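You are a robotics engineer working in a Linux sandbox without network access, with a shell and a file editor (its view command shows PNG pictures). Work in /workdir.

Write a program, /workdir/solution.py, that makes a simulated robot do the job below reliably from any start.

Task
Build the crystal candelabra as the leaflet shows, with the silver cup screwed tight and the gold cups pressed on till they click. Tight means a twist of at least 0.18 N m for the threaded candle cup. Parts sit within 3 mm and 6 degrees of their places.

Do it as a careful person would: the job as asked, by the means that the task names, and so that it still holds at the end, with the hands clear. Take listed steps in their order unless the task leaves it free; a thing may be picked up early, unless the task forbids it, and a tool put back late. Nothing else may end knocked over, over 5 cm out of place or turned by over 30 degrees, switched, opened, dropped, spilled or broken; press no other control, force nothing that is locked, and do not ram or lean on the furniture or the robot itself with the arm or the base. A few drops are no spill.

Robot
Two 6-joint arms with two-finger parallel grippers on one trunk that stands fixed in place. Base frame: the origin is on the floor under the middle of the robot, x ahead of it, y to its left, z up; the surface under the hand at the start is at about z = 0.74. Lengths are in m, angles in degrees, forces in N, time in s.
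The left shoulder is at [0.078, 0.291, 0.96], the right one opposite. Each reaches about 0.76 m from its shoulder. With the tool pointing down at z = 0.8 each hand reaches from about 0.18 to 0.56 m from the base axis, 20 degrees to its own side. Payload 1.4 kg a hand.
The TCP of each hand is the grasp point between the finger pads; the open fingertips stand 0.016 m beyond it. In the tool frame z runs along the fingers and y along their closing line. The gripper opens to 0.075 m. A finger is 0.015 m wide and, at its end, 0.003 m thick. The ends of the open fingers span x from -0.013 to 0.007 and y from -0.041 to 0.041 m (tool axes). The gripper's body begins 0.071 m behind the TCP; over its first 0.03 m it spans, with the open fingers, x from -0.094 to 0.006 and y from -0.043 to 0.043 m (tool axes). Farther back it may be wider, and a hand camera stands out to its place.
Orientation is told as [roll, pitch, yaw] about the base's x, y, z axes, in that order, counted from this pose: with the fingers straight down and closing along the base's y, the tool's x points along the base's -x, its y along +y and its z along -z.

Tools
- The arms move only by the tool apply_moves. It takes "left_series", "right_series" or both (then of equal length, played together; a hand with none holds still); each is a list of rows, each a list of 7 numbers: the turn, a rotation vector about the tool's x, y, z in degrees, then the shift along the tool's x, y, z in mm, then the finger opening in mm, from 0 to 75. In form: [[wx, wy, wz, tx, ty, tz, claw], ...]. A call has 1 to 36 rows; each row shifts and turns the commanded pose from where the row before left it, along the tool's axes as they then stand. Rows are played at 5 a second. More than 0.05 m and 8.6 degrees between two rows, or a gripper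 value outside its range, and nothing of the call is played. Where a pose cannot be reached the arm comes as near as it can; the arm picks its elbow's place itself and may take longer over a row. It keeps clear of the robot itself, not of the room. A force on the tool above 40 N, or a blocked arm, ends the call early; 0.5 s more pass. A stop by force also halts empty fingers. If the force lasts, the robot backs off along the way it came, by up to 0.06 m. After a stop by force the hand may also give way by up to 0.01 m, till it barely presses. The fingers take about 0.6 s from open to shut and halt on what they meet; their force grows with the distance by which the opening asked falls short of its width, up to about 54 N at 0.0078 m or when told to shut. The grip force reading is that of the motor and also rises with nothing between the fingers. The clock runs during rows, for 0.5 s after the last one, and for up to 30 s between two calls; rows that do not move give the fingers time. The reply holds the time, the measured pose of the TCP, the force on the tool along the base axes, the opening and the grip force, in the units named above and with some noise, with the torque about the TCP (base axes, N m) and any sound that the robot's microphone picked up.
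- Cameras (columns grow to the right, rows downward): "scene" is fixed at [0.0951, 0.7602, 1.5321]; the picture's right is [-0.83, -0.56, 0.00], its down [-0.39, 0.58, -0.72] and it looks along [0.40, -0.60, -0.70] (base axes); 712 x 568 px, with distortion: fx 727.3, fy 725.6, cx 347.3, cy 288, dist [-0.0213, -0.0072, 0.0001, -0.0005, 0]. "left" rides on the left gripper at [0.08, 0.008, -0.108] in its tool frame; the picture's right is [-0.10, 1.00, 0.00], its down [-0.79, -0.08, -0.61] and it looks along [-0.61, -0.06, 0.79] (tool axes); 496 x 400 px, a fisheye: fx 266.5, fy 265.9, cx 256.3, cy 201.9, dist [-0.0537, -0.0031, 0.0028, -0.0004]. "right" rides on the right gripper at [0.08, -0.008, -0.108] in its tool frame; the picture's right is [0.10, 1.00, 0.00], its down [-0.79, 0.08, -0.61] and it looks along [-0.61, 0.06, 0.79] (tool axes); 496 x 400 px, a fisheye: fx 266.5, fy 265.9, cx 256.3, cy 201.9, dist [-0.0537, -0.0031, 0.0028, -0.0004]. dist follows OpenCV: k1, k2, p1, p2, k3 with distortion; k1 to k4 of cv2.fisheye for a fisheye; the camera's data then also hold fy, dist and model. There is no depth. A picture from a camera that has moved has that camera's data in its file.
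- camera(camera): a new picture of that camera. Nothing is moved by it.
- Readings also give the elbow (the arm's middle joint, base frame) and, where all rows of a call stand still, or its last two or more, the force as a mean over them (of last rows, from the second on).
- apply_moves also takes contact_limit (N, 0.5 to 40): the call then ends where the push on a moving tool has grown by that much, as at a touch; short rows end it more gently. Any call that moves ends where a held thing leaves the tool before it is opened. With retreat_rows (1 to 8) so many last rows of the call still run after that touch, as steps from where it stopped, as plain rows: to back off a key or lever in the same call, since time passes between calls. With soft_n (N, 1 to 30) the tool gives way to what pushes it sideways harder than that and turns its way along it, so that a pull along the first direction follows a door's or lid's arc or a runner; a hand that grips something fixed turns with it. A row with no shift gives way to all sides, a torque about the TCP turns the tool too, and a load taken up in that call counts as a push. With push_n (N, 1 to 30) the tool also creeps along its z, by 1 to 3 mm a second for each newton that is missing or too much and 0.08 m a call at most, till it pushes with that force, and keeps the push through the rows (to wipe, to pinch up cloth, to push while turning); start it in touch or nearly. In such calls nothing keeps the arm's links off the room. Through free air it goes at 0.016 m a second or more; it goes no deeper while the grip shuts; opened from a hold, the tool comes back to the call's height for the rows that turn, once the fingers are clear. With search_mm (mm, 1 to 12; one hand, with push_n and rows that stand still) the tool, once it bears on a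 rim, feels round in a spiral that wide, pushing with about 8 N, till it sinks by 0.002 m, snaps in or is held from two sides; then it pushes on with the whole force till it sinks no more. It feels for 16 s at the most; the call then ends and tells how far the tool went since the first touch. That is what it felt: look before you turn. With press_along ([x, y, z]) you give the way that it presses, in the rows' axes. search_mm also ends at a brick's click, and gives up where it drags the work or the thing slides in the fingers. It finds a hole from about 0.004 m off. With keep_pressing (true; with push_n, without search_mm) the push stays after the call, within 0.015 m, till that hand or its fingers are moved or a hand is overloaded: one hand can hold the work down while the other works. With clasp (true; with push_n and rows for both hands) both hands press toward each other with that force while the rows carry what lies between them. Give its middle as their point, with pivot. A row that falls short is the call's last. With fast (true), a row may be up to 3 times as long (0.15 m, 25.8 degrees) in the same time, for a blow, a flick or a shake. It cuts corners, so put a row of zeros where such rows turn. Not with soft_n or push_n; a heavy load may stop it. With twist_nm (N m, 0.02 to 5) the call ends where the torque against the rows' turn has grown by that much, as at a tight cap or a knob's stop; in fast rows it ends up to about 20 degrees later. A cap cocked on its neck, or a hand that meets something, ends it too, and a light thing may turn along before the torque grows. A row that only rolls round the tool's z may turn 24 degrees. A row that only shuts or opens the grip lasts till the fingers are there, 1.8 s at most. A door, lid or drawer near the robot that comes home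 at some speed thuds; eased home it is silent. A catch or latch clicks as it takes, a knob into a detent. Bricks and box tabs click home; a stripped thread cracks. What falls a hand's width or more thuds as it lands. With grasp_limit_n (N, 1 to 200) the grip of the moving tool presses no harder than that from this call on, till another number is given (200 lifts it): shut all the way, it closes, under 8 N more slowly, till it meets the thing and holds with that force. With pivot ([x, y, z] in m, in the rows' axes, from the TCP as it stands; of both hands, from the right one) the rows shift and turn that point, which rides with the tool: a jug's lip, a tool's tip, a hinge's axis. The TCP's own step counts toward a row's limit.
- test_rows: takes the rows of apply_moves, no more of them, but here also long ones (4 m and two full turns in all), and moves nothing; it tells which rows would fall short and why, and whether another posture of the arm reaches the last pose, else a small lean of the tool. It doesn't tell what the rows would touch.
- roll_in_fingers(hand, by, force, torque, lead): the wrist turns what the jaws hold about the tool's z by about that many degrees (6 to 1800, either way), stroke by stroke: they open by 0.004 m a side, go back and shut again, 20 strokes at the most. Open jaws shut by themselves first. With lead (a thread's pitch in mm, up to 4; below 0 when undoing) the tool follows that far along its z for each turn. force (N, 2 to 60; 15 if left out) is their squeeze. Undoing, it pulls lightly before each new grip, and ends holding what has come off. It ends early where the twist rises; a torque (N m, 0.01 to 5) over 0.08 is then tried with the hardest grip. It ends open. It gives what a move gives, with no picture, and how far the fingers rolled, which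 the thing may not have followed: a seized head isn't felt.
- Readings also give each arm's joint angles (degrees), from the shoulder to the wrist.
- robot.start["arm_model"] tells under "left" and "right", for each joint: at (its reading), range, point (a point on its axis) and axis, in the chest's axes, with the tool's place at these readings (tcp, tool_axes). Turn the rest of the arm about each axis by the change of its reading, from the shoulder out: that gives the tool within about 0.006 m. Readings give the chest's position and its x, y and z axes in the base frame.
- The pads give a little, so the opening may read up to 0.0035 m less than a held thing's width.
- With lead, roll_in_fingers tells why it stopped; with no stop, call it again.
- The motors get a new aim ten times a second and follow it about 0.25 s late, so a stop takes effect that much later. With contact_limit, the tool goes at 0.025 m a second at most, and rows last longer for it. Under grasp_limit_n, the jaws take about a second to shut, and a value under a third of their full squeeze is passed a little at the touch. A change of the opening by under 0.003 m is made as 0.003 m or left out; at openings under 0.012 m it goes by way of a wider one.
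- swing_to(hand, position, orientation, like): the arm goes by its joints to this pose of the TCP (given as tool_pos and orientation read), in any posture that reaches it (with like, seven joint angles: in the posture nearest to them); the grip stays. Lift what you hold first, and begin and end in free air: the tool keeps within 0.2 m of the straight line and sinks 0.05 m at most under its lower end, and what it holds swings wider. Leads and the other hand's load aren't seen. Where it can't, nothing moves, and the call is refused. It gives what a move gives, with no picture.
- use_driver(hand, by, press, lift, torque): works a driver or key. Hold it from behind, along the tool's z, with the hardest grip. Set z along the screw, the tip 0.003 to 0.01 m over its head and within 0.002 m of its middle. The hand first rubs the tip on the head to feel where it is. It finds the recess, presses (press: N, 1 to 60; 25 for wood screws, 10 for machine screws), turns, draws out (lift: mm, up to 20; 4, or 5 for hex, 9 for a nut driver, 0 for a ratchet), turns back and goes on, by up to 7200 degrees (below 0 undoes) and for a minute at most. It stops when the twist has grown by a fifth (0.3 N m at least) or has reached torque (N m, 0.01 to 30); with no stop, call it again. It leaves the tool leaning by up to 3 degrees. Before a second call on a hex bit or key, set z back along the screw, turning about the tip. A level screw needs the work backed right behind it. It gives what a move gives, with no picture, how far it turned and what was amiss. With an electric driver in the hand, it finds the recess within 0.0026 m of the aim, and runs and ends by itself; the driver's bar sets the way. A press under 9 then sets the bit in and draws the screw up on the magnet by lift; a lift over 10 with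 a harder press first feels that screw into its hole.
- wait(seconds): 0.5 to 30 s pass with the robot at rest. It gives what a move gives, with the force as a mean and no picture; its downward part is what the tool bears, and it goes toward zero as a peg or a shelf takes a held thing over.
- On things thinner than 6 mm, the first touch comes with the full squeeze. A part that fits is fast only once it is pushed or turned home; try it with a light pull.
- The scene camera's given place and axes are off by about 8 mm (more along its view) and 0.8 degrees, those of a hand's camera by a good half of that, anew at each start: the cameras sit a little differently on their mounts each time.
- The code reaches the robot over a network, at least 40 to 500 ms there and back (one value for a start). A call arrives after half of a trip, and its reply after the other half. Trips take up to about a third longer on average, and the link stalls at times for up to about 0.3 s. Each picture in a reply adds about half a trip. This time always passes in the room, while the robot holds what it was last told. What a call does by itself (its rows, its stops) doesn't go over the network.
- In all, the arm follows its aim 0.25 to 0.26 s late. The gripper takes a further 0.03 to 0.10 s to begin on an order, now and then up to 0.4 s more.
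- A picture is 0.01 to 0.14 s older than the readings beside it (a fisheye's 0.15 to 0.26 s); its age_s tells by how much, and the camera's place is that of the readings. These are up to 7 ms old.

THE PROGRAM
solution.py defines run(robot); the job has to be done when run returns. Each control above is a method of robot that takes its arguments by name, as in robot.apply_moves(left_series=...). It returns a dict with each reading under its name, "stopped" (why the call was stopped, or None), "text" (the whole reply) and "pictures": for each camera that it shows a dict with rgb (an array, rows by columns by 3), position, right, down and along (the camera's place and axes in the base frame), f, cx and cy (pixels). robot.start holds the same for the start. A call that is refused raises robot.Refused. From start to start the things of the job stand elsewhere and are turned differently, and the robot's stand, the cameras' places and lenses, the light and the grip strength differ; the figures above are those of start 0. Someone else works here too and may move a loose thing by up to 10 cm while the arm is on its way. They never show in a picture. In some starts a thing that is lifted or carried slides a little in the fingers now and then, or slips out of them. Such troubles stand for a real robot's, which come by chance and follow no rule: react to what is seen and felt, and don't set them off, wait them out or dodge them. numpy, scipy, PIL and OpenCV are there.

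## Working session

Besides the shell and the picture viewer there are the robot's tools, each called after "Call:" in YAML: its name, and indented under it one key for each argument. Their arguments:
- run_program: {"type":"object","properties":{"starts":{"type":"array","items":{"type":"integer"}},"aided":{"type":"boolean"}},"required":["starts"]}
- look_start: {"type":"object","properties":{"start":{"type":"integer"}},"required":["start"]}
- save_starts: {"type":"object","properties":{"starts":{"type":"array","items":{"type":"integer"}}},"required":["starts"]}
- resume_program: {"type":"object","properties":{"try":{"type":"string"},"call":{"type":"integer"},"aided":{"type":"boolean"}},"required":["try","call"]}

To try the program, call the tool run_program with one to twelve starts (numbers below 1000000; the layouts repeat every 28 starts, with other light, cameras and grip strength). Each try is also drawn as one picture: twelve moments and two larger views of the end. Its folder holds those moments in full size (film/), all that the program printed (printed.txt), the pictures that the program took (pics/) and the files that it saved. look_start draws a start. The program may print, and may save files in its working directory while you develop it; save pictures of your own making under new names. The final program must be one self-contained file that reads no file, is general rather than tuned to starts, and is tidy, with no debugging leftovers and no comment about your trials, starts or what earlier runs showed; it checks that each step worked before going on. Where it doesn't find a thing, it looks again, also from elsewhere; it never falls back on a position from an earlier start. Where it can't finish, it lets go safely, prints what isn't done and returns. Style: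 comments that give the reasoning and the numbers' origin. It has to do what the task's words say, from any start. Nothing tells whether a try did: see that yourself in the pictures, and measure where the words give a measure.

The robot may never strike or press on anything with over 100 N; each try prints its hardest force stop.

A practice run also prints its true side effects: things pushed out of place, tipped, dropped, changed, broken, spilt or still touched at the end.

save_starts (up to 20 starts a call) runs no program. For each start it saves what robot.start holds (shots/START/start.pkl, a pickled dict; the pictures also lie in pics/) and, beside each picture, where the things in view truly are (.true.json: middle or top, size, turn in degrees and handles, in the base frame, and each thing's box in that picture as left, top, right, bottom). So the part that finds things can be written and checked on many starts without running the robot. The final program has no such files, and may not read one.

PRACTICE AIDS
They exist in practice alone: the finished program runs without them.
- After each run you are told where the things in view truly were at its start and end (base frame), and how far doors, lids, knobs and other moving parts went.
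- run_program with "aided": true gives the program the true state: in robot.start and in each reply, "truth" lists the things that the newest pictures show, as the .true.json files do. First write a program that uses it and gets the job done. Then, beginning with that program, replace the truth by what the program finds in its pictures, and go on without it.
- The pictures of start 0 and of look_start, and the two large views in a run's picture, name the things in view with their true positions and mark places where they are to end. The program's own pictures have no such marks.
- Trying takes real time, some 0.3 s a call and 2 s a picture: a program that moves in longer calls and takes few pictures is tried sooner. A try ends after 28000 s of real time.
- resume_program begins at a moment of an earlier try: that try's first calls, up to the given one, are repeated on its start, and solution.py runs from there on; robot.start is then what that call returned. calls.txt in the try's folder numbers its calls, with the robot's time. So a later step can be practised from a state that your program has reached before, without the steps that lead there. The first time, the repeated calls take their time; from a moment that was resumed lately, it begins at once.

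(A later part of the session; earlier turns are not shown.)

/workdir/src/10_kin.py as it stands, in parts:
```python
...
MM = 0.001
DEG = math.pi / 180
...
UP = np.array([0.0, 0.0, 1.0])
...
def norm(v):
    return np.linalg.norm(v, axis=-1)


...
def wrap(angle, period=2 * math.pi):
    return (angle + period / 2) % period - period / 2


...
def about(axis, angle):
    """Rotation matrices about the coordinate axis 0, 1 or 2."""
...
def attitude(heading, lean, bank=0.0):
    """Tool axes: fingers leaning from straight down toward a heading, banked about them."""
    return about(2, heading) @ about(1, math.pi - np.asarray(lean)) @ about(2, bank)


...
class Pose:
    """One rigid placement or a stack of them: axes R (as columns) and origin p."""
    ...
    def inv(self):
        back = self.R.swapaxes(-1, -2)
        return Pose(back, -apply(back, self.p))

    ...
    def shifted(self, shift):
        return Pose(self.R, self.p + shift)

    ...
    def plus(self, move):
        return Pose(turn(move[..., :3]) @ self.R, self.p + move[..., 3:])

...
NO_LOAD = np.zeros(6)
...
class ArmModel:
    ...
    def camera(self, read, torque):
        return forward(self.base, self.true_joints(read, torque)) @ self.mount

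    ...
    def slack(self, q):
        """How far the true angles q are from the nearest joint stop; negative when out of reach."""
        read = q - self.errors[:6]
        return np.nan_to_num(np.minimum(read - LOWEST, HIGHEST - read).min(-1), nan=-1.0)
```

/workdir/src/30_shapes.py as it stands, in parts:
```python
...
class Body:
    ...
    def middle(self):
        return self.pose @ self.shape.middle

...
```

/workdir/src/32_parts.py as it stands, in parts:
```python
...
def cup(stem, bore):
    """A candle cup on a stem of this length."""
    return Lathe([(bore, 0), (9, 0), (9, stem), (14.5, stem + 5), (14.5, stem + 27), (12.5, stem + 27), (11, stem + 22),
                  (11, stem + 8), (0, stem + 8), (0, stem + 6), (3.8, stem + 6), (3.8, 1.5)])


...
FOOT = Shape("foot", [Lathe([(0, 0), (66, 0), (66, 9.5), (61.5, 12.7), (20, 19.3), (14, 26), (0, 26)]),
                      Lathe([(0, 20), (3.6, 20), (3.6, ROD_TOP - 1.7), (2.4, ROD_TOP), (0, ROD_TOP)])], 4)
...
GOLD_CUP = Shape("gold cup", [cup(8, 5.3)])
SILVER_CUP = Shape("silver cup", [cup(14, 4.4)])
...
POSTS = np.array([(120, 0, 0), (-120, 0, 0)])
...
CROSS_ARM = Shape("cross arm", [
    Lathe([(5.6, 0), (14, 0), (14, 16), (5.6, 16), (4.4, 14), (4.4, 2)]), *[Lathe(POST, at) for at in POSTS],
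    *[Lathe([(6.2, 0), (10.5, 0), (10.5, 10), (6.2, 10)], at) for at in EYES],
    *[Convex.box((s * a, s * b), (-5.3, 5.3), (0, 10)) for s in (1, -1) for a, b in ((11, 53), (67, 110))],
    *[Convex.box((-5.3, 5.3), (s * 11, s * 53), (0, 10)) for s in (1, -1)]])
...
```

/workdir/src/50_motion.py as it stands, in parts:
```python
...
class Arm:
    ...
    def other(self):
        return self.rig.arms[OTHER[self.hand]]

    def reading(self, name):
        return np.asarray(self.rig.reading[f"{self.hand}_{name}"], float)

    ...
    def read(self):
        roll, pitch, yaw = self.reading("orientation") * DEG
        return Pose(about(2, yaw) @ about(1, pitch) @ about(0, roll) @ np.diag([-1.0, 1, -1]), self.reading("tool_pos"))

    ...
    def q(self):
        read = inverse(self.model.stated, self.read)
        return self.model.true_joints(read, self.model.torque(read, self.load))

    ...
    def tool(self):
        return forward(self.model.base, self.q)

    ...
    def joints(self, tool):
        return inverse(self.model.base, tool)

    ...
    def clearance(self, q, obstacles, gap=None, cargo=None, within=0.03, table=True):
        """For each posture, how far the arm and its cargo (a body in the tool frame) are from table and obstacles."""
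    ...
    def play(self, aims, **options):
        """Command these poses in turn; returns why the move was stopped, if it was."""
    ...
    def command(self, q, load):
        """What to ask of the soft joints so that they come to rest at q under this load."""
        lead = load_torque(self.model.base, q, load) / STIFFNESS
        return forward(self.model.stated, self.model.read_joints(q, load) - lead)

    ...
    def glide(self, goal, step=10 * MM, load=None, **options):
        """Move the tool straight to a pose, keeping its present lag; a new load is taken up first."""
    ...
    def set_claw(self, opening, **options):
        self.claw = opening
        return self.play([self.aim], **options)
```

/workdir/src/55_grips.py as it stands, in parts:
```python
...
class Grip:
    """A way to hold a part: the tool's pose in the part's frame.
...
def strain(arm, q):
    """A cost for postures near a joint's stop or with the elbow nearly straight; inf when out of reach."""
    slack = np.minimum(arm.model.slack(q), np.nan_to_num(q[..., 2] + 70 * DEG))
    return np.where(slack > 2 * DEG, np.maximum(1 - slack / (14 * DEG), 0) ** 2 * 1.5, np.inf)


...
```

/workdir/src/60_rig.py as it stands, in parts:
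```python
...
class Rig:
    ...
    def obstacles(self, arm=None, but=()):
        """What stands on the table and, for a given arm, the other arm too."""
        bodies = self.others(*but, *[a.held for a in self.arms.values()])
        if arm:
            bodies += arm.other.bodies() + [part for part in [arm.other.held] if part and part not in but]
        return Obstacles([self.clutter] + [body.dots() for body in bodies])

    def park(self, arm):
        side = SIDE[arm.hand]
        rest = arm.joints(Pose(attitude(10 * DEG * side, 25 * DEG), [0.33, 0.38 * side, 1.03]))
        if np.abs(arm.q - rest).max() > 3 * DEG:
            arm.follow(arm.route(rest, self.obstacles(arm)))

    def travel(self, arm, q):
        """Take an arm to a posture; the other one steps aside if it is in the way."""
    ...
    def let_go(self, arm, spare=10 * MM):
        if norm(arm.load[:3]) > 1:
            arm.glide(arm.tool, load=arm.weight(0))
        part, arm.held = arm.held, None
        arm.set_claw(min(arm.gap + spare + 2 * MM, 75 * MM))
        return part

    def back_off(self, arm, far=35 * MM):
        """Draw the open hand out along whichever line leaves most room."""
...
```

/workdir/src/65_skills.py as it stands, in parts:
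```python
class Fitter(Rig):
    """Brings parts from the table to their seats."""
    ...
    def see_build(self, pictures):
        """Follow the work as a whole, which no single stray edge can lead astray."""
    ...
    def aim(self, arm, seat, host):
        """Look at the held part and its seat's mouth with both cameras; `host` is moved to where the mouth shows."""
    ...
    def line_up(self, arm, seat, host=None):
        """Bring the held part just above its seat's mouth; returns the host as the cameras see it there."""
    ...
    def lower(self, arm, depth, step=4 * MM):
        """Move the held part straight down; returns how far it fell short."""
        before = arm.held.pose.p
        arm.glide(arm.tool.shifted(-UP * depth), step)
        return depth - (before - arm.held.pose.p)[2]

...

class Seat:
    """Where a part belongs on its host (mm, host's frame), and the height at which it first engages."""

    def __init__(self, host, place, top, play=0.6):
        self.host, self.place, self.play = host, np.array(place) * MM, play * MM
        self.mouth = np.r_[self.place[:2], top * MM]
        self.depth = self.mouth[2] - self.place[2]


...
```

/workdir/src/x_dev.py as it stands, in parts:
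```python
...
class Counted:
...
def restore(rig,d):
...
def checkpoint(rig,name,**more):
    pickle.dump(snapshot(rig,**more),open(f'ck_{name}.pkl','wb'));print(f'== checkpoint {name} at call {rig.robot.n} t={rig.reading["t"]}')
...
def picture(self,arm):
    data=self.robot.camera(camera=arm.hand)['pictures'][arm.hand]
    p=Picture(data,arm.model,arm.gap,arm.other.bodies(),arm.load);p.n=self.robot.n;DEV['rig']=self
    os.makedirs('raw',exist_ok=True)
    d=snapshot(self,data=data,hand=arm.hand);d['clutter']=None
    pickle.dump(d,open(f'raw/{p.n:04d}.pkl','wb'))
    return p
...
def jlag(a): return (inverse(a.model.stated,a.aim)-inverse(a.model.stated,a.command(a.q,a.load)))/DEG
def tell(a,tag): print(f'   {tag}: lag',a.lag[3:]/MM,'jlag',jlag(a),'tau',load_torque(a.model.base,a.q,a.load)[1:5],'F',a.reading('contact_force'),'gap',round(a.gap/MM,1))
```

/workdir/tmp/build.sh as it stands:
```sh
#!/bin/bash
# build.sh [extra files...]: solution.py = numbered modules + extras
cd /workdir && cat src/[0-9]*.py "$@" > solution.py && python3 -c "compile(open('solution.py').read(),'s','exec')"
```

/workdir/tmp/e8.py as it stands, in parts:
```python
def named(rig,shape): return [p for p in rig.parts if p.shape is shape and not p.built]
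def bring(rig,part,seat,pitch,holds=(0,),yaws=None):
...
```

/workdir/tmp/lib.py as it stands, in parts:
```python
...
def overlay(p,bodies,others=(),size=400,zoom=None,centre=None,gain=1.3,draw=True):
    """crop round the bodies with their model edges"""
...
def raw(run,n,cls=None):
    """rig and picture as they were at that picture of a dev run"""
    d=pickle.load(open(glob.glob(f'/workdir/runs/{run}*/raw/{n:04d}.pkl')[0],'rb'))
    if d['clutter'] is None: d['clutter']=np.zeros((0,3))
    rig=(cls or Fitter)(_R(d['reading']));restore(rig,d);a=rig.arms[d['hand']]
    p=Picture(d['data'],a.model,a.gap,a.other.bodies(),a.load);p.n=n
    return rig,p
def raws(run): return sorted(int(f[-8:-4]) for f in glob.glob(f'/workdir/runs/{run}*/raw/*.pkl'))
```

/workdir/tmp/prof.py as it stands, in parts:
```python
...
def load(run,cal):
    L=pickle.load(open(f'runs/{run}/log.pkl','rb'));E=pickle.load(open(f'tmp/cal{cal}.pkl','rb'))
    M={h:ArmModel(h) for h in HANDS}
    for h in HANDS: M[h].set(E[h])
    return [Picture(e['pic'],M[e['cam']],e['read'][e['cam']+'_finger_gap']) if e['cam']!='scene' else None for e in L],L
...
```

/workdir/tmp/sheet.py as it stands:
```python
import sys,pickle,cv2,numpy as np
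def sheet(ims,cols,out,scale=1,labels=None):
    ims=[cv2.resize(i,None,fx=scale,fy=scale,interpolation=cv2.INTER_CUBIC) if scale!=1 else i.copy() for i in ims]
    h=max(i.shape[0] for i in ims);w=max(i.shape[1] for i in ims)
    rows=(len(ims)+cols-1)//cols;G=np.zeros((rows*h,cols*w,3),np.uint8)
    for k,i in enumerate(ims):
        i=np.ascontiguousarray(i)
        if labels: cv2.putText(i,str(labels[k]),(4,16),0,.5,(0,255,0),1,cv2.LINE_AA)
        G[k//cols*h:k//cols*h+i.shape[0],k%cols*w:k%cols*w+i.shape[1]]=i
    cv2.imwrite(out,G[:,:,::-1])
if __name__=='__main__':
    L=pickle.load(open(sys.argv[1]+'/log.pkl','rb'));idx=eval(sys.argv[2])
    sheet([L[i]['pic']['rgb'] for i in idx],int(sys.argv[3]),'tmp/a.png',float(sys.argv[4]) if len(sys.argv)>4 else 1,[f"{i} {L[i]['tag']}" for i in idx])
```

```bash
cd /workdir; head -14 runs/023_start0/printed.txt | cut -c1-220; ls runs/023_start0 runs/023_start0/film; tail -8 runs/023_start0/calls.txt | cut -c1-250; cd tmp; cat > t.py <<'E'
from lib import *
ims=[]
for n in raws('023'):
    rig,p=raw('023',n)
    if n>=324:
        c=[q for q in rig.parts if q.shape is FOOT][0].pose@np.array([0,0,.175])
        im=overlay(p,[rig.parts[0]],centre=c,zoom=90,draw=False);cv2.putText(im,str(n),(3,14),0,.5,(255,255,0));ims.append(im)
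sheet(ims,4,'a.png')
E
rm -f a.png; python3 t.py
```

```text
   fit@[316, 317] foot s=0.42 n=1841 d=[ 1.02  0.54 -0.4 ] r=[0. 0. 0.]; cross arm s=0.51 n=3963 d=[ 0.17 -0.19  0.42] r=[0.06 0.67 0.42]
   fit@[316, 317] silver cup s=0.53 n=506 d=[ 0.61  0.45 -0.72] r=[-1.04  1.85 -0.01]; foot s=0.20 n=75 d=[-0.4  -0.23  0.26] r=[0. 0. 0.]
   fit@[319, 320] silver cup s=0.57 n=491 d=[-0.04  0.04 -0.12] r=[-0.11  0.08  0.  ]; foot s=0.21 n=47 d=[-0.11 -0.3   0.  ] r=[0. 0. 0.]
tool axis [-0. -0. -1.] part [-0.  0.  1.] in tool [ 1.4   0.78 42.46] [-36.04  34.47 -23.64  79.7   -0.66 -75.39]
  at [0.33 0.03 2.04] [0.01 0.18 0.4 ] [ 1.9 -1.8 -0.1]
  at [ 0.54  0.68 -0.47] [-0.29 -0.44  1.4 ] [ 0.8  0.5 -1.3]
  at [ 1.08  0.22 -0.85] [-0.69 -0.05  0.3 ] [-1.6  1.3 -1.6]
  at [ 0.52  0.08 -2.37] [-0.18  0.13  0.3 ] [ 0.4  0.5 -0.9]
  at [ 0.27  0.34 -3.98] [ 0.02 -0.08  0.41] [-2.8  1.8 -1.6]
  at [-0.02  0.59 -6.82] [ 0.13 -0.21  1.7 ] [-5.4  3.3 -4.6]
  at [ 0.17  0.27 -6.58] [ 0.13 -0.02  0.01] [-4.8  2.4 -2. ]
  at [ 0.46  0.38 -7.15] [-0.07 -0.23 -0.89] [-1.5  0.8  1.4]
   fit@[330, 331] silver cup s=0.53 n=482 d=[-0.33 -0.28  0.01] r=[-0.29  0.25  0.  ]; foot s=0.00 n=4 d=[0. 0. 0.] r=[0. 0. 0.]
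== checkpoint touch at call 331 t=572.3
runs/023_start0:
calls.txt
ck_roll0.pkl
ck_roll1.pkl
ck_roll2.pkl
ck_touch.pkl
dbg
film
film.png
pics
printed.txt
raw
solution.py

runs/023_start0/film:
00_447s.png
01_471s.png
02_471s.png
03_496s.png
04_496s.png
05_528s.png
06_528s.png
07_556s.png
08_556s.png
09_667s.png
10_667s.png
11_691s.png
330 572.6 s camera
331 573.0 s camera
332 667.3 s roll_in_fingers
333 667.6 s camera
334 687.7 s roll_in_fingers
335 688.0 s camera
336 690.5 s roll_in_fingers
337 690.8 s camera
```

View /workdir/tmp/a.png

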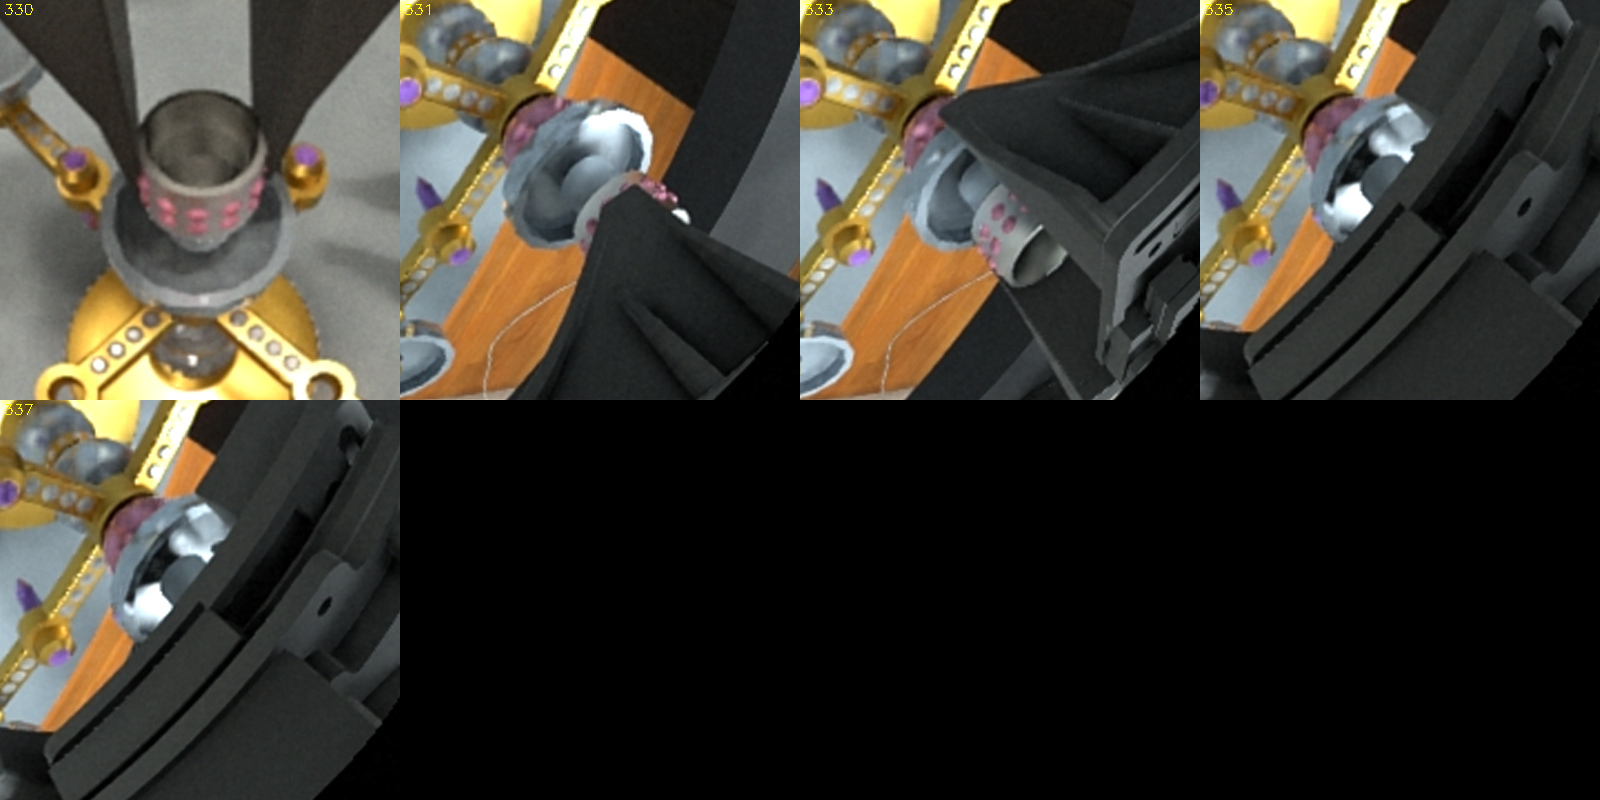

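```bash
cd /workdir; cat > tmp/e11.py <<'E'
def truth(rig,word):
    r=rig.robot.camera(camera='scene')
    for t in r.get('truth') or []:
        if word in t['name']: print('   truth',{k:v for k,v in t.items() if k not in('box','size')})
def run(robot):
    rig=Fitter(Counted(robot));restore(rig,pickle.load(open('/workdir/runs/023_start0/ck_touch.pkl','rb')));L,R=rig.arms['left'],rig.arms['right']
    foot=[p for p in rig.parts if p.shape is FOOT][0]
    arm=L if L.held else R;cup=rig.let_go(arm);arm.load=NO_LOAD
    rig.park(arm.other)
    place=cup.pose@(UP*33*MM)
    H=np.arange(200,-260,-4)*DEG;q=arm.joints(Pose(attitude(H,0),place))
    ok=arm.model.slack(q)>3*DEG;ok[ok]=arm.clearance(q[ok],rig.obstacles(arm,but=[cup]),42*MM)>4*MM
    runs,n=ndimage.label(ok);H=H[runs==np.argmax(np.bincount(runs)[1:])+1];print('headings',H[0]/DEG,H[-1]/DEG)
    def go(a,b,dz=0,step=7.5*DEG,**kw):
        n=max(1,math.ceil(abs(b-a)/step));s=np.arange(1,n+1)/n
        line=arm.command(arm.joints(Pose(attitude(a+(b-a)*s,0),place+UP*dz*s[:,None])),NO_LOAD)
        return arm.play([line[k] for k in [*range(n),n-1]],**kw)
    def head(): return math.atan2(-arm.tool.R[1,0],-arm.tool.R[0,0])
    arm.glide(Pose(attitude(head(),0),place));now=H[0]+wrap(head()-H.mean())+H.mean()-H[0]
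    for k in range(12):
        go(now,H[0]);tell(arm,'back');arm.set_claw(0,grasp_limit_n=30);tell(arm,'shut');print('   off',(arm.tool.p-place)/MM)
        stop=go(H[0],H[-1],-1*MM,twist_nm=.12);now=H.mean()+wrap(head()-H.mean())
        tell(arm,f'turned to {now/DEG:.0f} t={rig.reading["t"]}');print('   off',(arm.tool.p-place)/MM,'T',arm.reading('ft_torque'))
        if stop: checkpoint(rig,'twist');break
        arm.set_claw(41*MM);place=place-UP*.5*MM
        if k%2==0:
            p=rig.picture(arm);truth(rig,'threaded')
    p=rig.picture(arm);truth(rig,'threaded')
E
tmp/build.sh src/x_dev.py tmp/e11.py
```

```text
(no output)
```

Call:
resume_program:
  try: "023_start0"
  call: 331
  aided: true

```text
start 0: the program ran to its end; ended at 670 s after 28 calls; force stops 0; side effects: candelabra cup is still touched; picture: runs/024_start0/film.png
truly, at the start (base frame, m): candelabra foot middle [0.593, 0.098, 0.825], turned 177.0 degrees; large crystal ball middle [0.558, 0.48, 0.757], turned 179.0 degrees; spacer ring middle [0.503, -0.009, 0.747], turned 154.0 degrees; large crystal ball middle [0.494, -0.072, 0.757], turned -54.0 degrees; cross arm middle [0.375, 0.275, 0.761], turned -90.0 degrees; small crystal ball middle [0.494, 0.473, 0.755], turned 12.0 degrees; drip dish middle [0.405, -0.082, 0.746], turned 130.0 degrees; drip dish middle [0.264, -0.048, 0.746], turned -59.0 degrees; drip dish middle [0.314, -0.134, 0.746], turned -173.0 degrees; taper candle middle [0.579, -0.202, 0.798], turned -92.0 degrees; taper candle middle [0.577, -0.263, 0.798], turned -92.0 degrees; taper candle middle [0.574, -0.325, 0.798], turned -92.0 degrees; crystal drop middle [0.505, 0.294, 0.746], turned -125.0 degrees; crystal drop middle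 [0.456, 0.045, 0.746], turned 74.0 degrees; crystal drop middle [0.727, 0.462, 0.746], turned -122.0 degrees; crystal drop middle [0.627, 0.453, 0.746], turned 91.0 degrees
truly, at the end (base frame, m): candelabra foot middle [0.355, 0.026, 0.825], turned 154.0 degrees; large crystal ball middle [0.355, 0.026, 0.831], turned 130.0 degrees; spacer ring middle [0.355, 0.026, 0.807], turned 169.0 degrees; large crystal ball middle [0.356, 0.026, 0.783], turned -29.0 degrees; cross arm middle [0.355, 0.026, 0.869], turned -100.0 degrees; small crystal ball middle [0.355, 0.027, 0.879], turned -48.0 degrees; drip dish middle [0.356, 0.026, 0.9], turned 159.0 degrees; drip dish middle [0.333, -0.091, 0.882], turned -20.0 degrees; drip dish middle [0.377, 0.144, 0.882], turned 170.0 degrees; taper candle middle [0.579, -0.202, 0.798], turned -92.0 degrees; taper candle middle [0.577, -0.263, 0.798], turned -92.0 degrees; taper candle middle [0.574, -0.325, 0.798], turned -92.0 degrees; crystal drop middle [0.365, 0.086, 0.841], turned -14.0 degrees; crystal drop middle [0.414, 0.016, 0.841], turned -49.0 degrees; crystal drop middle [0.727, 0.462, 0.746], turned -122.0 degrees; crystal drop middle [0.627, 0.453, 0.746], turned 91.0 degrees
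headings 76.0 -160.0
   back: lag [0.61 0.22 0.11] jlag [ 0.01 -0.23  0.29 -0.3   0.12 -0.46] tau [0. 0. 0. 0.] F [ 3.5 -2.3 -0.1] gap 39.8
   shut: lag [ 0.01  0.32 -0.49] jlag [-0.04 -0.15  0.3  -0.26  0.18 -0.11] tau [0. 0. 0. 0.] F [-0.7  0.3 -0.2] gap 27.9
   off [ 0.   -0.32  0.46]
   turned to -159 t=592.1: lag [ 0.46  0.49 -1.09] jlag [ 0.07 -0.26  0.66 -0.54  0.14  0.88] tau [0. 0. 0. 0.] F [ 1.8 -1.8  1.9] gap 27.5
   off [-0.45 -0.51  0.04] T [-0.1   0.03  0.03]
   back: lag [ 0.91 -0.08  0.11] jlag [-0.01 -0.15  0.18 -0.35  0.17 -0.07] tau [0. 0. 0. 0.] F [ 2.  -1.9  0.9] gap 40.8
   shut: lag [-0.09 -0.08 -0.29] jlag [-0.07 -0.22  0.38 -0.39  0.13 -0.04] tau [0. 0. 0. 0.] F [-1.7  2.3 -0.5] gap 27.9
   off [0.11 0.09 0.25]
   turned to -159 t=612.0: lag [ 0.56  0.49 -0.39] jlag [ 0.18 -0.02  0.09 -0.02 -0.11  0.7 ] tau [0. 0. 0. 0.] F [ 3.1 -2.5  3.5] gap 27.5
   off [-0.58 -0.5  -0.63] T [0.09 0.15 0.06]
   back: lag [ 0.31  0.51 -0.29] jlag [ 0.05 -0.36  0.59 -0.6   0.09  0.09] tau [0. 0. 0. 0.] F [ 2.7 -1.3  0.7] gap 40.8
   shut: lag [-0.39  0.01 -0.49] jlag [-0.08 -0.26  0.47 -0.45  0.14  0.15] tau [0. 0. 0. 0.] F [ 1.1 -1.   1.7] gap 27.9
   off [ 0.41 -0.01  0.45]
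   turned to -159 t=630.1: lag [-0.04  0.48 -0.49] jlag [ 0.06 -0.32  0.59 -0.37  0.04  0.87] tau [0. 0. 0. 0.] F [ 2.1 -3.3  2.1] gap 27.9
   off [ 0.05 -0.49 -0.56] T [0.08 0.09 0.03]
   back: lag [0.11 0.21 0.61] jlag [-0.03 -0.3   0.28 -0.31  0.18  0.2 ] tau [0. 0. 0. 0.] F [ 3.1 -1.6  0.8] gap 40.8
   shut: lag [-0.09  0.21 -0.79] jlag [-0.07 -0.16  0.39 -0.42  0.24  0.26] tau [0. 0. 0. 0.] F [-3.   2.7  0.7] gap 27.9
   off [ 0.11 -0.21  0.76]
   turned to -159 t=650.2: lag [ 0.16  0.27 -1.19] jlag [ 0.08 -0.38  0.83 -0.65  0.02  1.19] tau [0. 0. 0. 0.] F [-0.5 -0.7  3.7] gap 27.5
   off [-0.15 -0.3   0.11] T [-0.15 -0.14  0.04]
   back: lag [0.21 0.5  0.41] jlag [-0.01 -0.42  0.51 -0.5   0.22  0.12] tau [0. 0. 0. 0.] F [ 1.3 -0.7 -0.7] gap 40.5
   shut: lag [0.11 0.1  0.21] jlag [-0.06 -0.37  0.47 -0.52  0.22  0.17] tau [0. 0. 0. 0.] F [-3.5  2.2  0.7] gap 27.9
   off [-0.09 -0.1  -0.28]
   [357] apply_moves: stopped in row 30 (left hand): the torque grew by the amount asked; the commanded pose is now the measured one
   turned to -140 t=669.1: lag [0. 0. 0.] jlag [0. 0. 0. 0. 0. 0.] tau [0. 0. 0. 0.] F [-1.7  1.7  0.1] gap 27.5
   off [-1.17 -1.62 -1.58] T [ 0.05  0.08 -0.02]
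== checkpoint twist at call 357 t=669.1
```

```bash
cd /workdir; cat > tmp/e12.py <<'E'
def truth(rig,hand,word):
    r=rig.robot.camera(camera=hand)
    for t in r.get('truth') or []:
        if word in t['name']: print('   truth',{k:v for k,v in t.items() if k not in('box','size')})
def run(robot):
    rig=Fitter(Counted(robot));restore(rig,pickle.load(open('/workdir/runs/024_start0/ck_twist.pkl','rb')));L,R=rig.arms['left'],rig.arms['right']
    arm=L;place=arm.tool.p;arm.set_claw(41*MM)
    def go(a,b,dz=0,step=7.5*DEG,**kw):
        n=max(1,math.ceil(abs(b-a)/step));s=np.arange(1,n+1)/n
        line=arm.command(arm.joints(Pose(attitude(a+(b-a)*s,0),place+UP*dz*s[:,None])),NO_LOAD)
        return arm.play([line[k] for k in [*range(n),n-1,n-1]],**kw)
    def head(): return math.atan2(-arm.tool.R[1,0],-arm.tool.R[0,0])
    cup=[p for p in rig.parts if p.shape is SILVER_CUP][0];place=np.r_[cup.pose.p[:2],place[2]]
    go(head(),20*DEG);truth(rig,'left','threaded');arm.set_claw(0,grasp_limit_n=200);a=20*DEG
    for k in range(26):
        d=(4 if k<14 else 8)*DEG;go(a,a-d);a-=d
        print(f'cmd {a/DEG:.0f} is {head()/DEG:.1f} jlag',jlag(arm),'T',arm.reading('ft_torque'),'F',arm.reading('contact_force'),round(arm.gap/MM,1))
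        if k%3==2: truth(rig,'left','threaded');truth(rig,'left','foot')
E
tmp/build.sh src/x_dev.py tmp/e12.py
```

```text
(no output)
```

Call:
resume_program:
  try: "024_start0"
  call: 357
  aided: true

```text
start 0: the program ran to its end; ended at 724 s after 46 calls; force stops 0; side effects: candelabra cup is still touched; picture: runs/025_start0/film.png
truly, at the start (base frame, m): candelabra foot middle [0.593, 0.098, 0.825], turned 177.0 degrees; large crystal ball middle [0.558, 0.48, 0.757], turned 179.0 degrees; spacer ring middle [0.503, -0.009, 0.747], turned 154.0 degrees; large crystal ball middle [0.494, -0.072, 0.757], turned -54.0 degrees; cross arm middle [0.375, 0.275, 0.761], turned -90.0 degrees; small crystal ball middle [0.494, 0.473, 0.755], turned 12.0 degrees; drip dish middle [0.405, -0.082, 0.746], turned 130.0 degrees; drip dish middle [0.264, -0.048, 0.746], turned -59.0 degrees; drip dish middle [0.314, -0.134, 0.746], turned -173.0 degrees; taper candle middle [0.579, -0.202, 0.798], turned -92.0 degrees; taper candle middle [0.577, -0.263, 0.798], turned -92.0 degrees; taper candle middle [0.574, -0.325, 0.798], turned -92.0 degrees; crystal drop middle [0.505, 0.294, 0.746], turned -125.0 degrees; crystal drop middle [0.456, 0.045, 0.746], turned 74.0 degrees; crystal drop middle [0.727, 0.462, 0.746], turned -122.0 degrees; crystal drop middle [0.627, 0.453, 0.746], turned 91.0 degrees
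truly, at the end (base frame, m): candelabra foot middle [0.355, 0.028, 0.826], turned 138.0 degrees; large crystal ball middle [0.355, 0.028, 0.832], turned 114.0 degrees; spacer ring middle [0.355, 0.027, 0.808], turned 154.0 degrees; large crystal ball middle [0.355, 0.027, 0.784], turned -45.0 degrees; cross arm middle [0.355, 0.03, 0.87], turned -116.0 degrees; small crystal ball middle [0.356, 0.03, 0.88], turned -64.0 degrees; drip dish middle [0.356, 0.03, 0.901], turned 143.0 degrees; drip dish middle [0.303, -0.077, 0.886], turned -35.0 degrees; drip dish middle [0.409, 0.138, 0.88], turned 157.0 degrees; taper candle middle [0.579, -0.202, 0.798], turned -92.0 degrees; taper candle middle [0.577, -0.263, 0.798], turned -92.0 degrees; taper candle middle [0.574, -0.325, 0.798], turned -92.0 degrees; crystal drop middle [0.381, 0.083, 0.841], turned -28.0 degrees; crystal drop middle [0.409, 0.003, 0.843], turned -68.0 degrees; crystal drop middle [0.727, 0.462, 0.746], turned -122.0 degrees; crystal drop middle [0.627, 0.453, 0.746], turned 91.0 degrees
17.0, 'tilt': 0, 'foot_top_z': [0.899, 0.94]}
   truth {'name': 'candelabra foot', 'centre': [0.355, 0.026, 0.825], 'yaw': 153.0, 'tilt': 0, 'foot_top_z': [0.74, 0.91]}
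cmd -32 is -27.6 jlag [-0.25  0.28 -0.42  0.94 -0.14  4.17] T [0.08 0.26 0.52] F [ 5.7 -3.4  2.2] 27.2
cmd -36 is -31.6 jlag [-0.2   0.02 -0.06  0.66 -0.08  4.22] T [-0.08  0.29  0.53] F [ 0.2  0.6 -0.6] 27.2
cmd -44 is -39.7 jlag [-0.16 -0.02 -0.05  0.69  0.05  4.17] T [ 0.15 -0.09  0.45] F [-4.   2.2 -3.1] 27.2
   truth {'name': 'threaded candle cup', 'centre': [0.354, 0.025, 0.919], 'yaw': 4.0, 'tilt': 0, 'foot_top_z': [0.899, 0.94]}
   truth {'name': 'candelabra foot', 'centre': [0.354, 0.025, 0.825], 'yaw': 143.0, 'tilt': 0, 'foot_top_z': [0.74, 0.91]}
cmd -52 is -47.5 jlag [-0.21 -0.06  0.07  0.77  0.1   4.32] T [-0.04  0.16  0.55] F [ 3.3 -2.7  1.6] 27.5
cmd -60 is -57.4 jlag [-0.18 -0.29  0.55  0.98  0.34  2.45] T [ 0.18 -0.14  0.18] F [ 1.8 -3.2  2.1] 27.2
   [389] apply_moves: stopped in row 3 (left hand): the held thing left the tool; the commanded pose is now the measured one
cmd -68 is -66.2 jlag [0. 0. 0. 0. 0. 0.] T [-0.07 -0.01  0.  ] F [ 1.4 -1.4  0.5] 0.0
   truth {'name': 'threaded candle cup', 'centre': [0.355, 0.026, 0.919], 'yaw': -2.0, 'tilt': 0, 'foot_top_z': [0.899, 0.94]}
   truth {'name': 'candelabra foot', 'centre': [0.355, 0.026, 0.825], 'yaw': 138.0, 'tilt': 0, 'foot_top_z': [0.74, 0.91]}
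cmd -76 is -75.7 jlag [ 0.13 -0.18  0.44  3.44  2.05  0.57] T [0.04 0.02 0.04] F [ 3.2 -7.4  0.8] 0.0
cmd -84 is -83.9 jlag [ 0.11 -0.2   0.49  3.29  2.17  0.35] T [ 0.08 -0.06  0.04] F [-1.5 -4.6 -0.9] 0.0
cmd -92 is -92.3 jlag [ 0.25 -0.04  0.2   3.5   2.22  0.1 ] T [0.05 0.05 0.04] F [ 3.2 -7.7  0.3] 0.0
   truth {'name': 'candelabra foot', 'centre': [0.355, 0.027, 0.825], 'yaw': 139.0, 'tilt': 0, 'foot_top_z': [0.74, 0.911]}
cmd -100 is -100.4 jlag [ 0.22  0.13 -0.06  3.49  2.25 -0.02] T [ 0.01 -0.02  0.02] F [-1.  -3.3 -1.8] 0.0
cmd -108 is -108.6 jlag [ 0.19  0.35 -0.35  3.42  2.22 -0.24] T [ 0.07 -0.02  0.04] F [ 2.3 -8.   2.6] 0.0
cmd -116 is -116.6 jlag [ 0.17  0.25 -0.1   2.89  2.3  -0.27] T [ 0.13 -0.01  0.03] F [ 3.  -9.2  1.6] 0.0
   truth {'name': 'candelabra foot', 'centre': [0.355, 0.028, 0.826], 'yaw': 138.0, 'tilt': 1, 'foot_top_z': [0.739, 0.914]}
cmd -124 is -124.7 jlag [ 0.18  0.13  0.02  2.83  2.36 -0.35] T [ 0.07 -0.07  0.03] F [ 0.  -7.2  0.7] 0.0
cmd -132 is -132.8 jlag [ 0.31  0.13 -0.05  2.74  2.56 -0.32] T [ 0.05 -0.04  0.04] F [-0.2 -6.3 -0.3] 0.0
```

```bash
cd /workdir; head -30 runs/025_start0/printed.txt | cut -c1-200
```

```text
cmd 16 is 18.1 jlag [-0.1   0.28 -0.62  0.4  -0.03  2.01] T [0.12 0.06 0.12] F [ 0.3 -1.5  0.6] 27.5
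cmd 12 is 14.3 jlag [-0.11  0.12 -0.42  0.22  0.01  2.2 ] T [0.22 0.1  0.16] F [-2.9  1.1 -0.7] 27.5
cmd 8 is 10.3 jlag [-0.11 -0.2   0.11 -0.13  0.02  2.19] T [0.11 0.08 0.18] F [-3.5  2.4  0.3] 27.5
   truth {'name': 'candelabra foot', 'centre': [0.355, 0.026, 0.825], 'yaw': 154.0, 'tilt': 0, 'foot_top_z': [0.74, 0.91]}
cmd 4 is 6.4 jlag [-0.14  0.25 -0.58  0.51  0.02  2.27] T [0.06 0.07 0.15] F [-0.4 -0.1  0.8] 27.2
cmd 0 is 2.6 jlag [-0.12  0.12 -0.31  0.29 -0.16  2.49] T [0.01 0.03 0.22] F [-3.1  2.6 -0.3] 27.2
cmd -4 is -1.1 jlag [-0.11  0.27 -0.55  0.52 -0.25  2.81] T [-0.04  0.13  0.26] F [-3.4  3.2 -0.1] 27.2
   truth {'name': 'candelabra foot', 'centre': [0.355, 0.026, 0.825], 'yaw': 153.0, 'tilt': 0, 'foot_top_z': [0.74, 0.91]}
cmd -8 is -5.2 jlag [-0.15 -0.05 -0.01  0.2  -0.17  2.67] T [-0.07  0.12  0.23] F [-2.5  2.4  0. ] 27.2
cmd -12 is -9.1 jlag [-0.04 -0.06  0.02  0.21 -0.42  2.88] T [-0.04  0.14  0.3 ] F [-3.   3.1  0.2] 27.2
cmd -16 is -12.6 jlag [-0.18 -0.   -0.08  0.32 -0.21  3.24] T [0.05 0.14 0.33] F [ 1.  -0.2 -0.2] 27.2
   truth {'name': 'candelabra foot', 'centre': [0.355, 0.026, 0.825], 'yaw': 153.0, 'tilt': 0, 'foot_top_z': [0.74, 0.91]}
cmd -20 is -16.2 jlag [-0.21  0.14 -0.34  0.6  -0.17  3.62] T [0.15 0.07 0.41] F [-1.9  2.8  0.5] 27.2
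cmd -24 is -19.7 jlag [-0.28 -0.2   0.18  0.24 -0.19  4.04] T [-0.27  0.04  0.45] F [-4.   3.6  0.4] 27.2
cmd -28 is -23.5 jlag [-0.3   0.23 -0.44  0.8  -0.1   4.23] T [-0.02  0.25  0.52] F [ 2.4 -1.5  0.6] 27.2
   truth {'name': 'threaded candle cup', 'centre': [0.355, 0.026, 0.919], 'yaw': 17.0, 'tilt': 0, 'foot_top_z': [0.899, 0.94]}
   truth {'name': 'candelabra foot', 'centre': [0.355, 0.026, 0.825], 'yaw': 153.0, 'tilt': 0, 'foot_top_z': [0.74, 0.91]}
cmd -32 is -27.6 jlag [-0.25  0.28 -0.42  0.94 -0.14  4.17] T [0.08 0.26 0.52] F [ 5.7 -3.4  2.2] 27.2
cmd -36 is -31.6 jlag [-0.2   0.02 -0.06  0.66 -0.08  4.22] T [-0.08  0.29  0.53] F [ 0.2  0.6 -0.6] 27.2
cmd -44 is -39.7 jlag [-0.16 -0.02 -0.05  0.69  0.05  4.17] T [ 0.15 -0.09  0.45] F [-4.   2.2 -3.1] 27.2
   truth {'name': 'threaded candle cup', 'centre': [0.354, 0.025, 0.919], 'yaw': 4.0, 'tilt': 0, 'foot_top_z': [0.899, 0.94]}
   truth {'name': 'candelabra foot', 'centre': [0.354, 0.025, 0.825], 'yaw': 143.0, 'tilt': 0, 'foot_top_z': [0.74, 0.91]}
cmd -52 is -47.5 jlag [-0.21 -0.06  0.07  0.77  0.1   4.32] T [-0.04  0.16  0.55] F [ 3.3 -2.7  1.6] 27.5
cmd -60 is -57.4 jlag [-0.18 -0.29  0.55  0.98  0.34  2.45] T [ 0.18 -0.14  0.18] F [ 1.8 -3.2  2.1] 27.2
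   [389] apply_moves: stopped in row 3 (left hand): the held thing left the tool; the commanded pose is now the measured one
cmd -68 is -66.2 jlag [0. 0. 0. 0. 0. 0.] T [-0.07 -0.01  0.  ] F [ 1.4 -1.4  0.5] 0.0
   truth {'name': 'threaded candle cup', 'centre': [0.355, 0.026, 0.919], 'yaw': -2.0, 'tilt': 0, 'foot_top_z': [0.899, 0.94]}
   truth {'name': 'candelabra foot', 'centre': [0.355, 0.026, 0.825], 'yaw': 138.0, 'tilt': 0, 'foot_top_z': [0.74, 0.91]}
cmd -76 is -75.7 jlag [ 0.13 -0.18  0.44  3.44  2.05  0.57] T [0.04 0.02 0.04] F [ 3.2 -7.4  0.8] 0.0
cmd -84 is -83.9 jlag [ 0.11 -0.2   0.49  3.29  2.17  0.35] T [ 0.08 -0.06  0.04] F [-1.5 -4.6 -0.9] 0.0
```

```bash
cd /workdir
python3 - <<'E'
p='src/65_skills.py';s=open(p).read()
s=s.replace('''

class Seat:''','''
    def stroke_range(self, arm, cup):
        """The longest run of tool poses round the cup, clockwise from above, that an arm can pass through."""
        tools = Pose(about(2, np.arange(240, -240, -7.5) * DEG), cup.pose.p) @ FROM_ABOVE.tool
        q = arm.joints(tools)
        ok = (arm.model.slack(q) > 4 * DEG) & (arm.model.slack(arm.joints(tools.shifted(UP * 3 * MM))) > 3 * DEG)
        ok[ok] = arm.clearance(q[ok], self.obstacles(but=[cup]), 43 * MM) > 4 * MM
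        runs, _ = ndimage.label(ok)
        return tools[np.nonzero(runs == 1 + np.argmax(np.bincount(runs, minlength=2)[1:]))[0]]

    def screw(self, cup):
        """Run the silver cup down its thread stroke by stroke, then tighten it."""
        arm, tools = max(((arm, self.stroke_range(arm, cup)) for arm in self.arms.values()), key=lambda c: len(c[1].p))
        count, top = len(tools.p), cup.pose.p[2]
        above = [arm.joints(tools.shifted(UP * 32 * MM)), arm.joints(tools.shifted(UP * 16 * MM))]
        at = np.argmin(strain(arm, above[0]) + strain(arm, above[1]) + 0.01 * np.arange(count))
        self.park(arm.other)
        arm.claw = 43 * MM
        self.travel(arm, above[0][at])
        self.see_build([self.picture(arm)])
        tools, sunk = tools.shifted(cup.pose.p - (tools[0] @ FROM_ABOVE.tool.inv()).p), 0.0
        arm.glide(tools[at], 6 * MM)

        def stroke(to, down=0.0, **options):
            steps = np.linspace(at, to, abs(to - at) + 1).astype(int)
            line = tools[steps].shifted(-UP * np.linspace(sunk, sunk + down, len(steps))[:, None])
            line = arm.command(arm.joints(line), NO_LOAD)
            stopped = arm.play([line[k] for k in [*range(len(steps)), -1, -1]], **options)
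            return stopped, int(np.argmin(norm(tools.R[:, :, 0] - arm.tool.R[:, 0])))

        for _ in range(24):
            _, at = stroke(0)
            arm.set_claw(0, grasp_limit_n=30)
            stopped, at = stroke(count - 1, THREAD * count * 7.5 / 360, twist_nm=0.12)
            sunk = min(sunk + THREAD * at * 7.5 / 360, 5 * MM)
            arm.set_claw(43 * MM)
            if stopped:
                break
        _, at = stroke(max(0, count // 2 - 6))
        arm.set_claw(0, grasp_limit_n=200)
        while at < count - 1:
            at += 1
            stroke(at)
            twist = arm.reading("ft_torque")[2]
            tell(arm, f"twist {twist}")
            if twist > 0.33:
                break
        arm.aim = arm.aim.plus(-arm.lag)
        arm.set_claw(43 * MM)
        cup.pose = cup.pose.shifted(-UP * sunk)
        self.back_off(arm)


class Seat:''')
s+='''
THREAD = 1.25 * MM
FROM_ABOVE = Grip(SILVER_CUP, 0, 0.0, (-2, 2), 0.0)
'''
open(p,'w').write(s)
E
python3 - <<'E'
s=open('/workdir/tmp/e8.py').read()
s=s[:s.index('def run')]+'''
def truth(rig,hand,word):
    r=rig.robot.camera(camera=hand)
    for t in r.get('truth') or []:
        if word in t['name']: print('   truth',{k:v for k,v in t.items() if k not in('box','size')})
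def run(robot):
    rig=Fitter(Counted(robot));restore(rig,pickle.load(open('/workdir/runs/024_start0/ck_twist.pkl','rb')));L,R=rig.arms['left'],rig.arms['right']
    foot=named(rig,FOOT)[0];cup=named(rig,SILVER_CUP)[0];cup.built,cup.host=True,foot;cup.pose=Pose(np.eye(3),foot.pose@(UP*.160))
    L.set_claw(43*MM);rig.back_off(L);rig.screw(cup);cup.pose=Pose(np.eye(3),foot.pose@(UP*.1587));truth(rig,'left','threaded');checkpoint(rig,'screwed')
    A=[p for p in rig.parts if p.shape is CROSS_ARM][0];seat=Seat(A,POSTS[0]+[0,0,32],42)
    part=min(named(rig,GOLD_CUP),key=lambda p:p.middle[1]);arm=bring(rig,part,seat,(20,25));checkpoint(rig,'gold_above')
    host=rig.line_up(arm,seat);mouth=host.pose@seat.mouth;lag=arm.lag
    for k in range(10):
        rig.lower(arm,1.5*MM);print('  at',(part.pose.p-mouth)/MM,(arm.lag-lag)[3:]/MM,arm.reading('contact_force'))
        if (arm.lag-lag)[5]<-2.5*MM: break
    rig.aim(arm,seat,host);truth(rig,arm.other.hand,'cup');checkpoint(rig,'touch')
'''
open('/workdir/tmp/e12.py','w').write(s)
E
tmp/build.sh src/x_dev.py tmp/e12.py
```

```text
(no output)
```

Call:
resume_program:
  try: "024_start0"
  call: 357
  aided: true

```text
start 0: the program crashed; ended at 669 s after 0 calls; force stops 0; side effects: candelabra cup is still touched; picture: runs/026_start0/film.png
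truly, at the start (base frame, m): candelabra foot middle [0.593, 0.098, 0.825], turned 177.0 degrees; large crystal ball middle [0.558, 0.48, 0.757], turned 179.0 degrees; spacer ring middle [0.503, -0.009, 0.747], turned 154.0 degrees; large crystal ball middle [0.494, -0.072, 0.757], turned -54.0 degrees; cross arm middle [0.375, 0.275, 0.761], turned -90.0 degrees; small crystal ball middle [0.494, 0.473, 0.755], turned 12.0 degrees; drip dish middle [0.405, -0.082, 0.746], turned 130.0 degrees; drip dish middle [0.264, -0.048, 0.746], turned -59.0 degrees; drip dish middle [0.314, -0.134, 0.746], turned -173.0 degrees; taper candle middle [0.579, -0.202, 0.798], turned -92.0 degrees; taper candle middle [0.577, -0.263, 0.798], turned -92.0 degrees; taper candle middle [0.574, -0.325, 0.798], turned -92.0 degrees; crystal drop middle [0.505, 0.294, 0.746], turned -125.0 degrees; crystal drop middle [0.456, 0.045, 0.746], turned 74.0 degrees; crystal drop middle [0.727, 0.462, 0.746], turned -122.0 degrees; crystal drop middle [0.627, 0.453, 0.746], turned 91.0 degrees
truly, at the end (base frame, m): candelabra foot middle [0.355, 0.026, 0.825], turned 154.0 degrees; large crystal ball middle [0.355, 0.026, 0.831], turned 130.0 degrees; spacer ring middle [0.355, 0.026, 0.807], turned 169.0 degrees; large crystal ball middle [0.356, 0.026, 0.783], turned -29.0 degrees; cross arm middle [0.355, 0.026, 0.869], turned -101.0 degrees; small crystal ball middle [0.355, 0.027, 0.879], turned -48.0 degrees; drip dish middle [0.356, 0.026, 0.9], turned 159.0 degrees; drip dish middle [0.333, -0.091, 0.882], turned -20.0 degrees; drip dish middle [0.377, 0.144, 0.882], turned 170.0 degrees; taper candle middle [0.579, -0.202, 0.798], turned -92.0 degrees; taper candle middle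 [0.577, -0.263, 0.798], turned -92.0 degrees; taper candle middle [0.574, -0.325, 0.798], turned -92.0 degrees; crystal drop middle [0.365, 0.086, 0.841], turned -14.0 degrees; crystal drop middle [0.414, 0.016, 0.841], turned -49.0 degrees; crystal drop middle [0.727, 0.462, 0.746], turned -122.0 degrees; crystal drop middle [0.627, 0.453, 0.746], turned 91.0 degrees
Traceback (most recent call last):
  File "solution.py", line 1731, in run
    foot=named(rig,FOOT)[0];cup=named(rig,SILVER_CUP)[0];cup.built,cup.host=True,foot;cup.pose=Pose(np.eye(3),foot.pose@(UP*.160))
         ~~~~~~~~~~~~~~~^^^
IndexError: list index out of range
```

```bash
cd /workdir; head -20 runs/026_start0/printed.txt | cut -c1-200
```

```text
Traceback (most recent call last):
  File "solution.py", line 1731, in run
    foot=named(rig,FOOT)[0];cup=named(rig,SILVER_CUP)[0];cup.built,cup.host=True,foot;cup.pose=Pose(np.eye(3),foot.pose@(UP*.160))
         ~~~~~~~~~~~~~~~^^^
IndexError: list index out of range
```

```bash
cd /workdir; sed -i 's/foot=named(rig,FOOT)\[0\];cup/foot=[p for p in rig.parts if p.shape is FOOT][0];cup/' tmp/e12.py; tmp/build.sh src/x_dev.py tmp/e12.py
```

```text
(no output)
```

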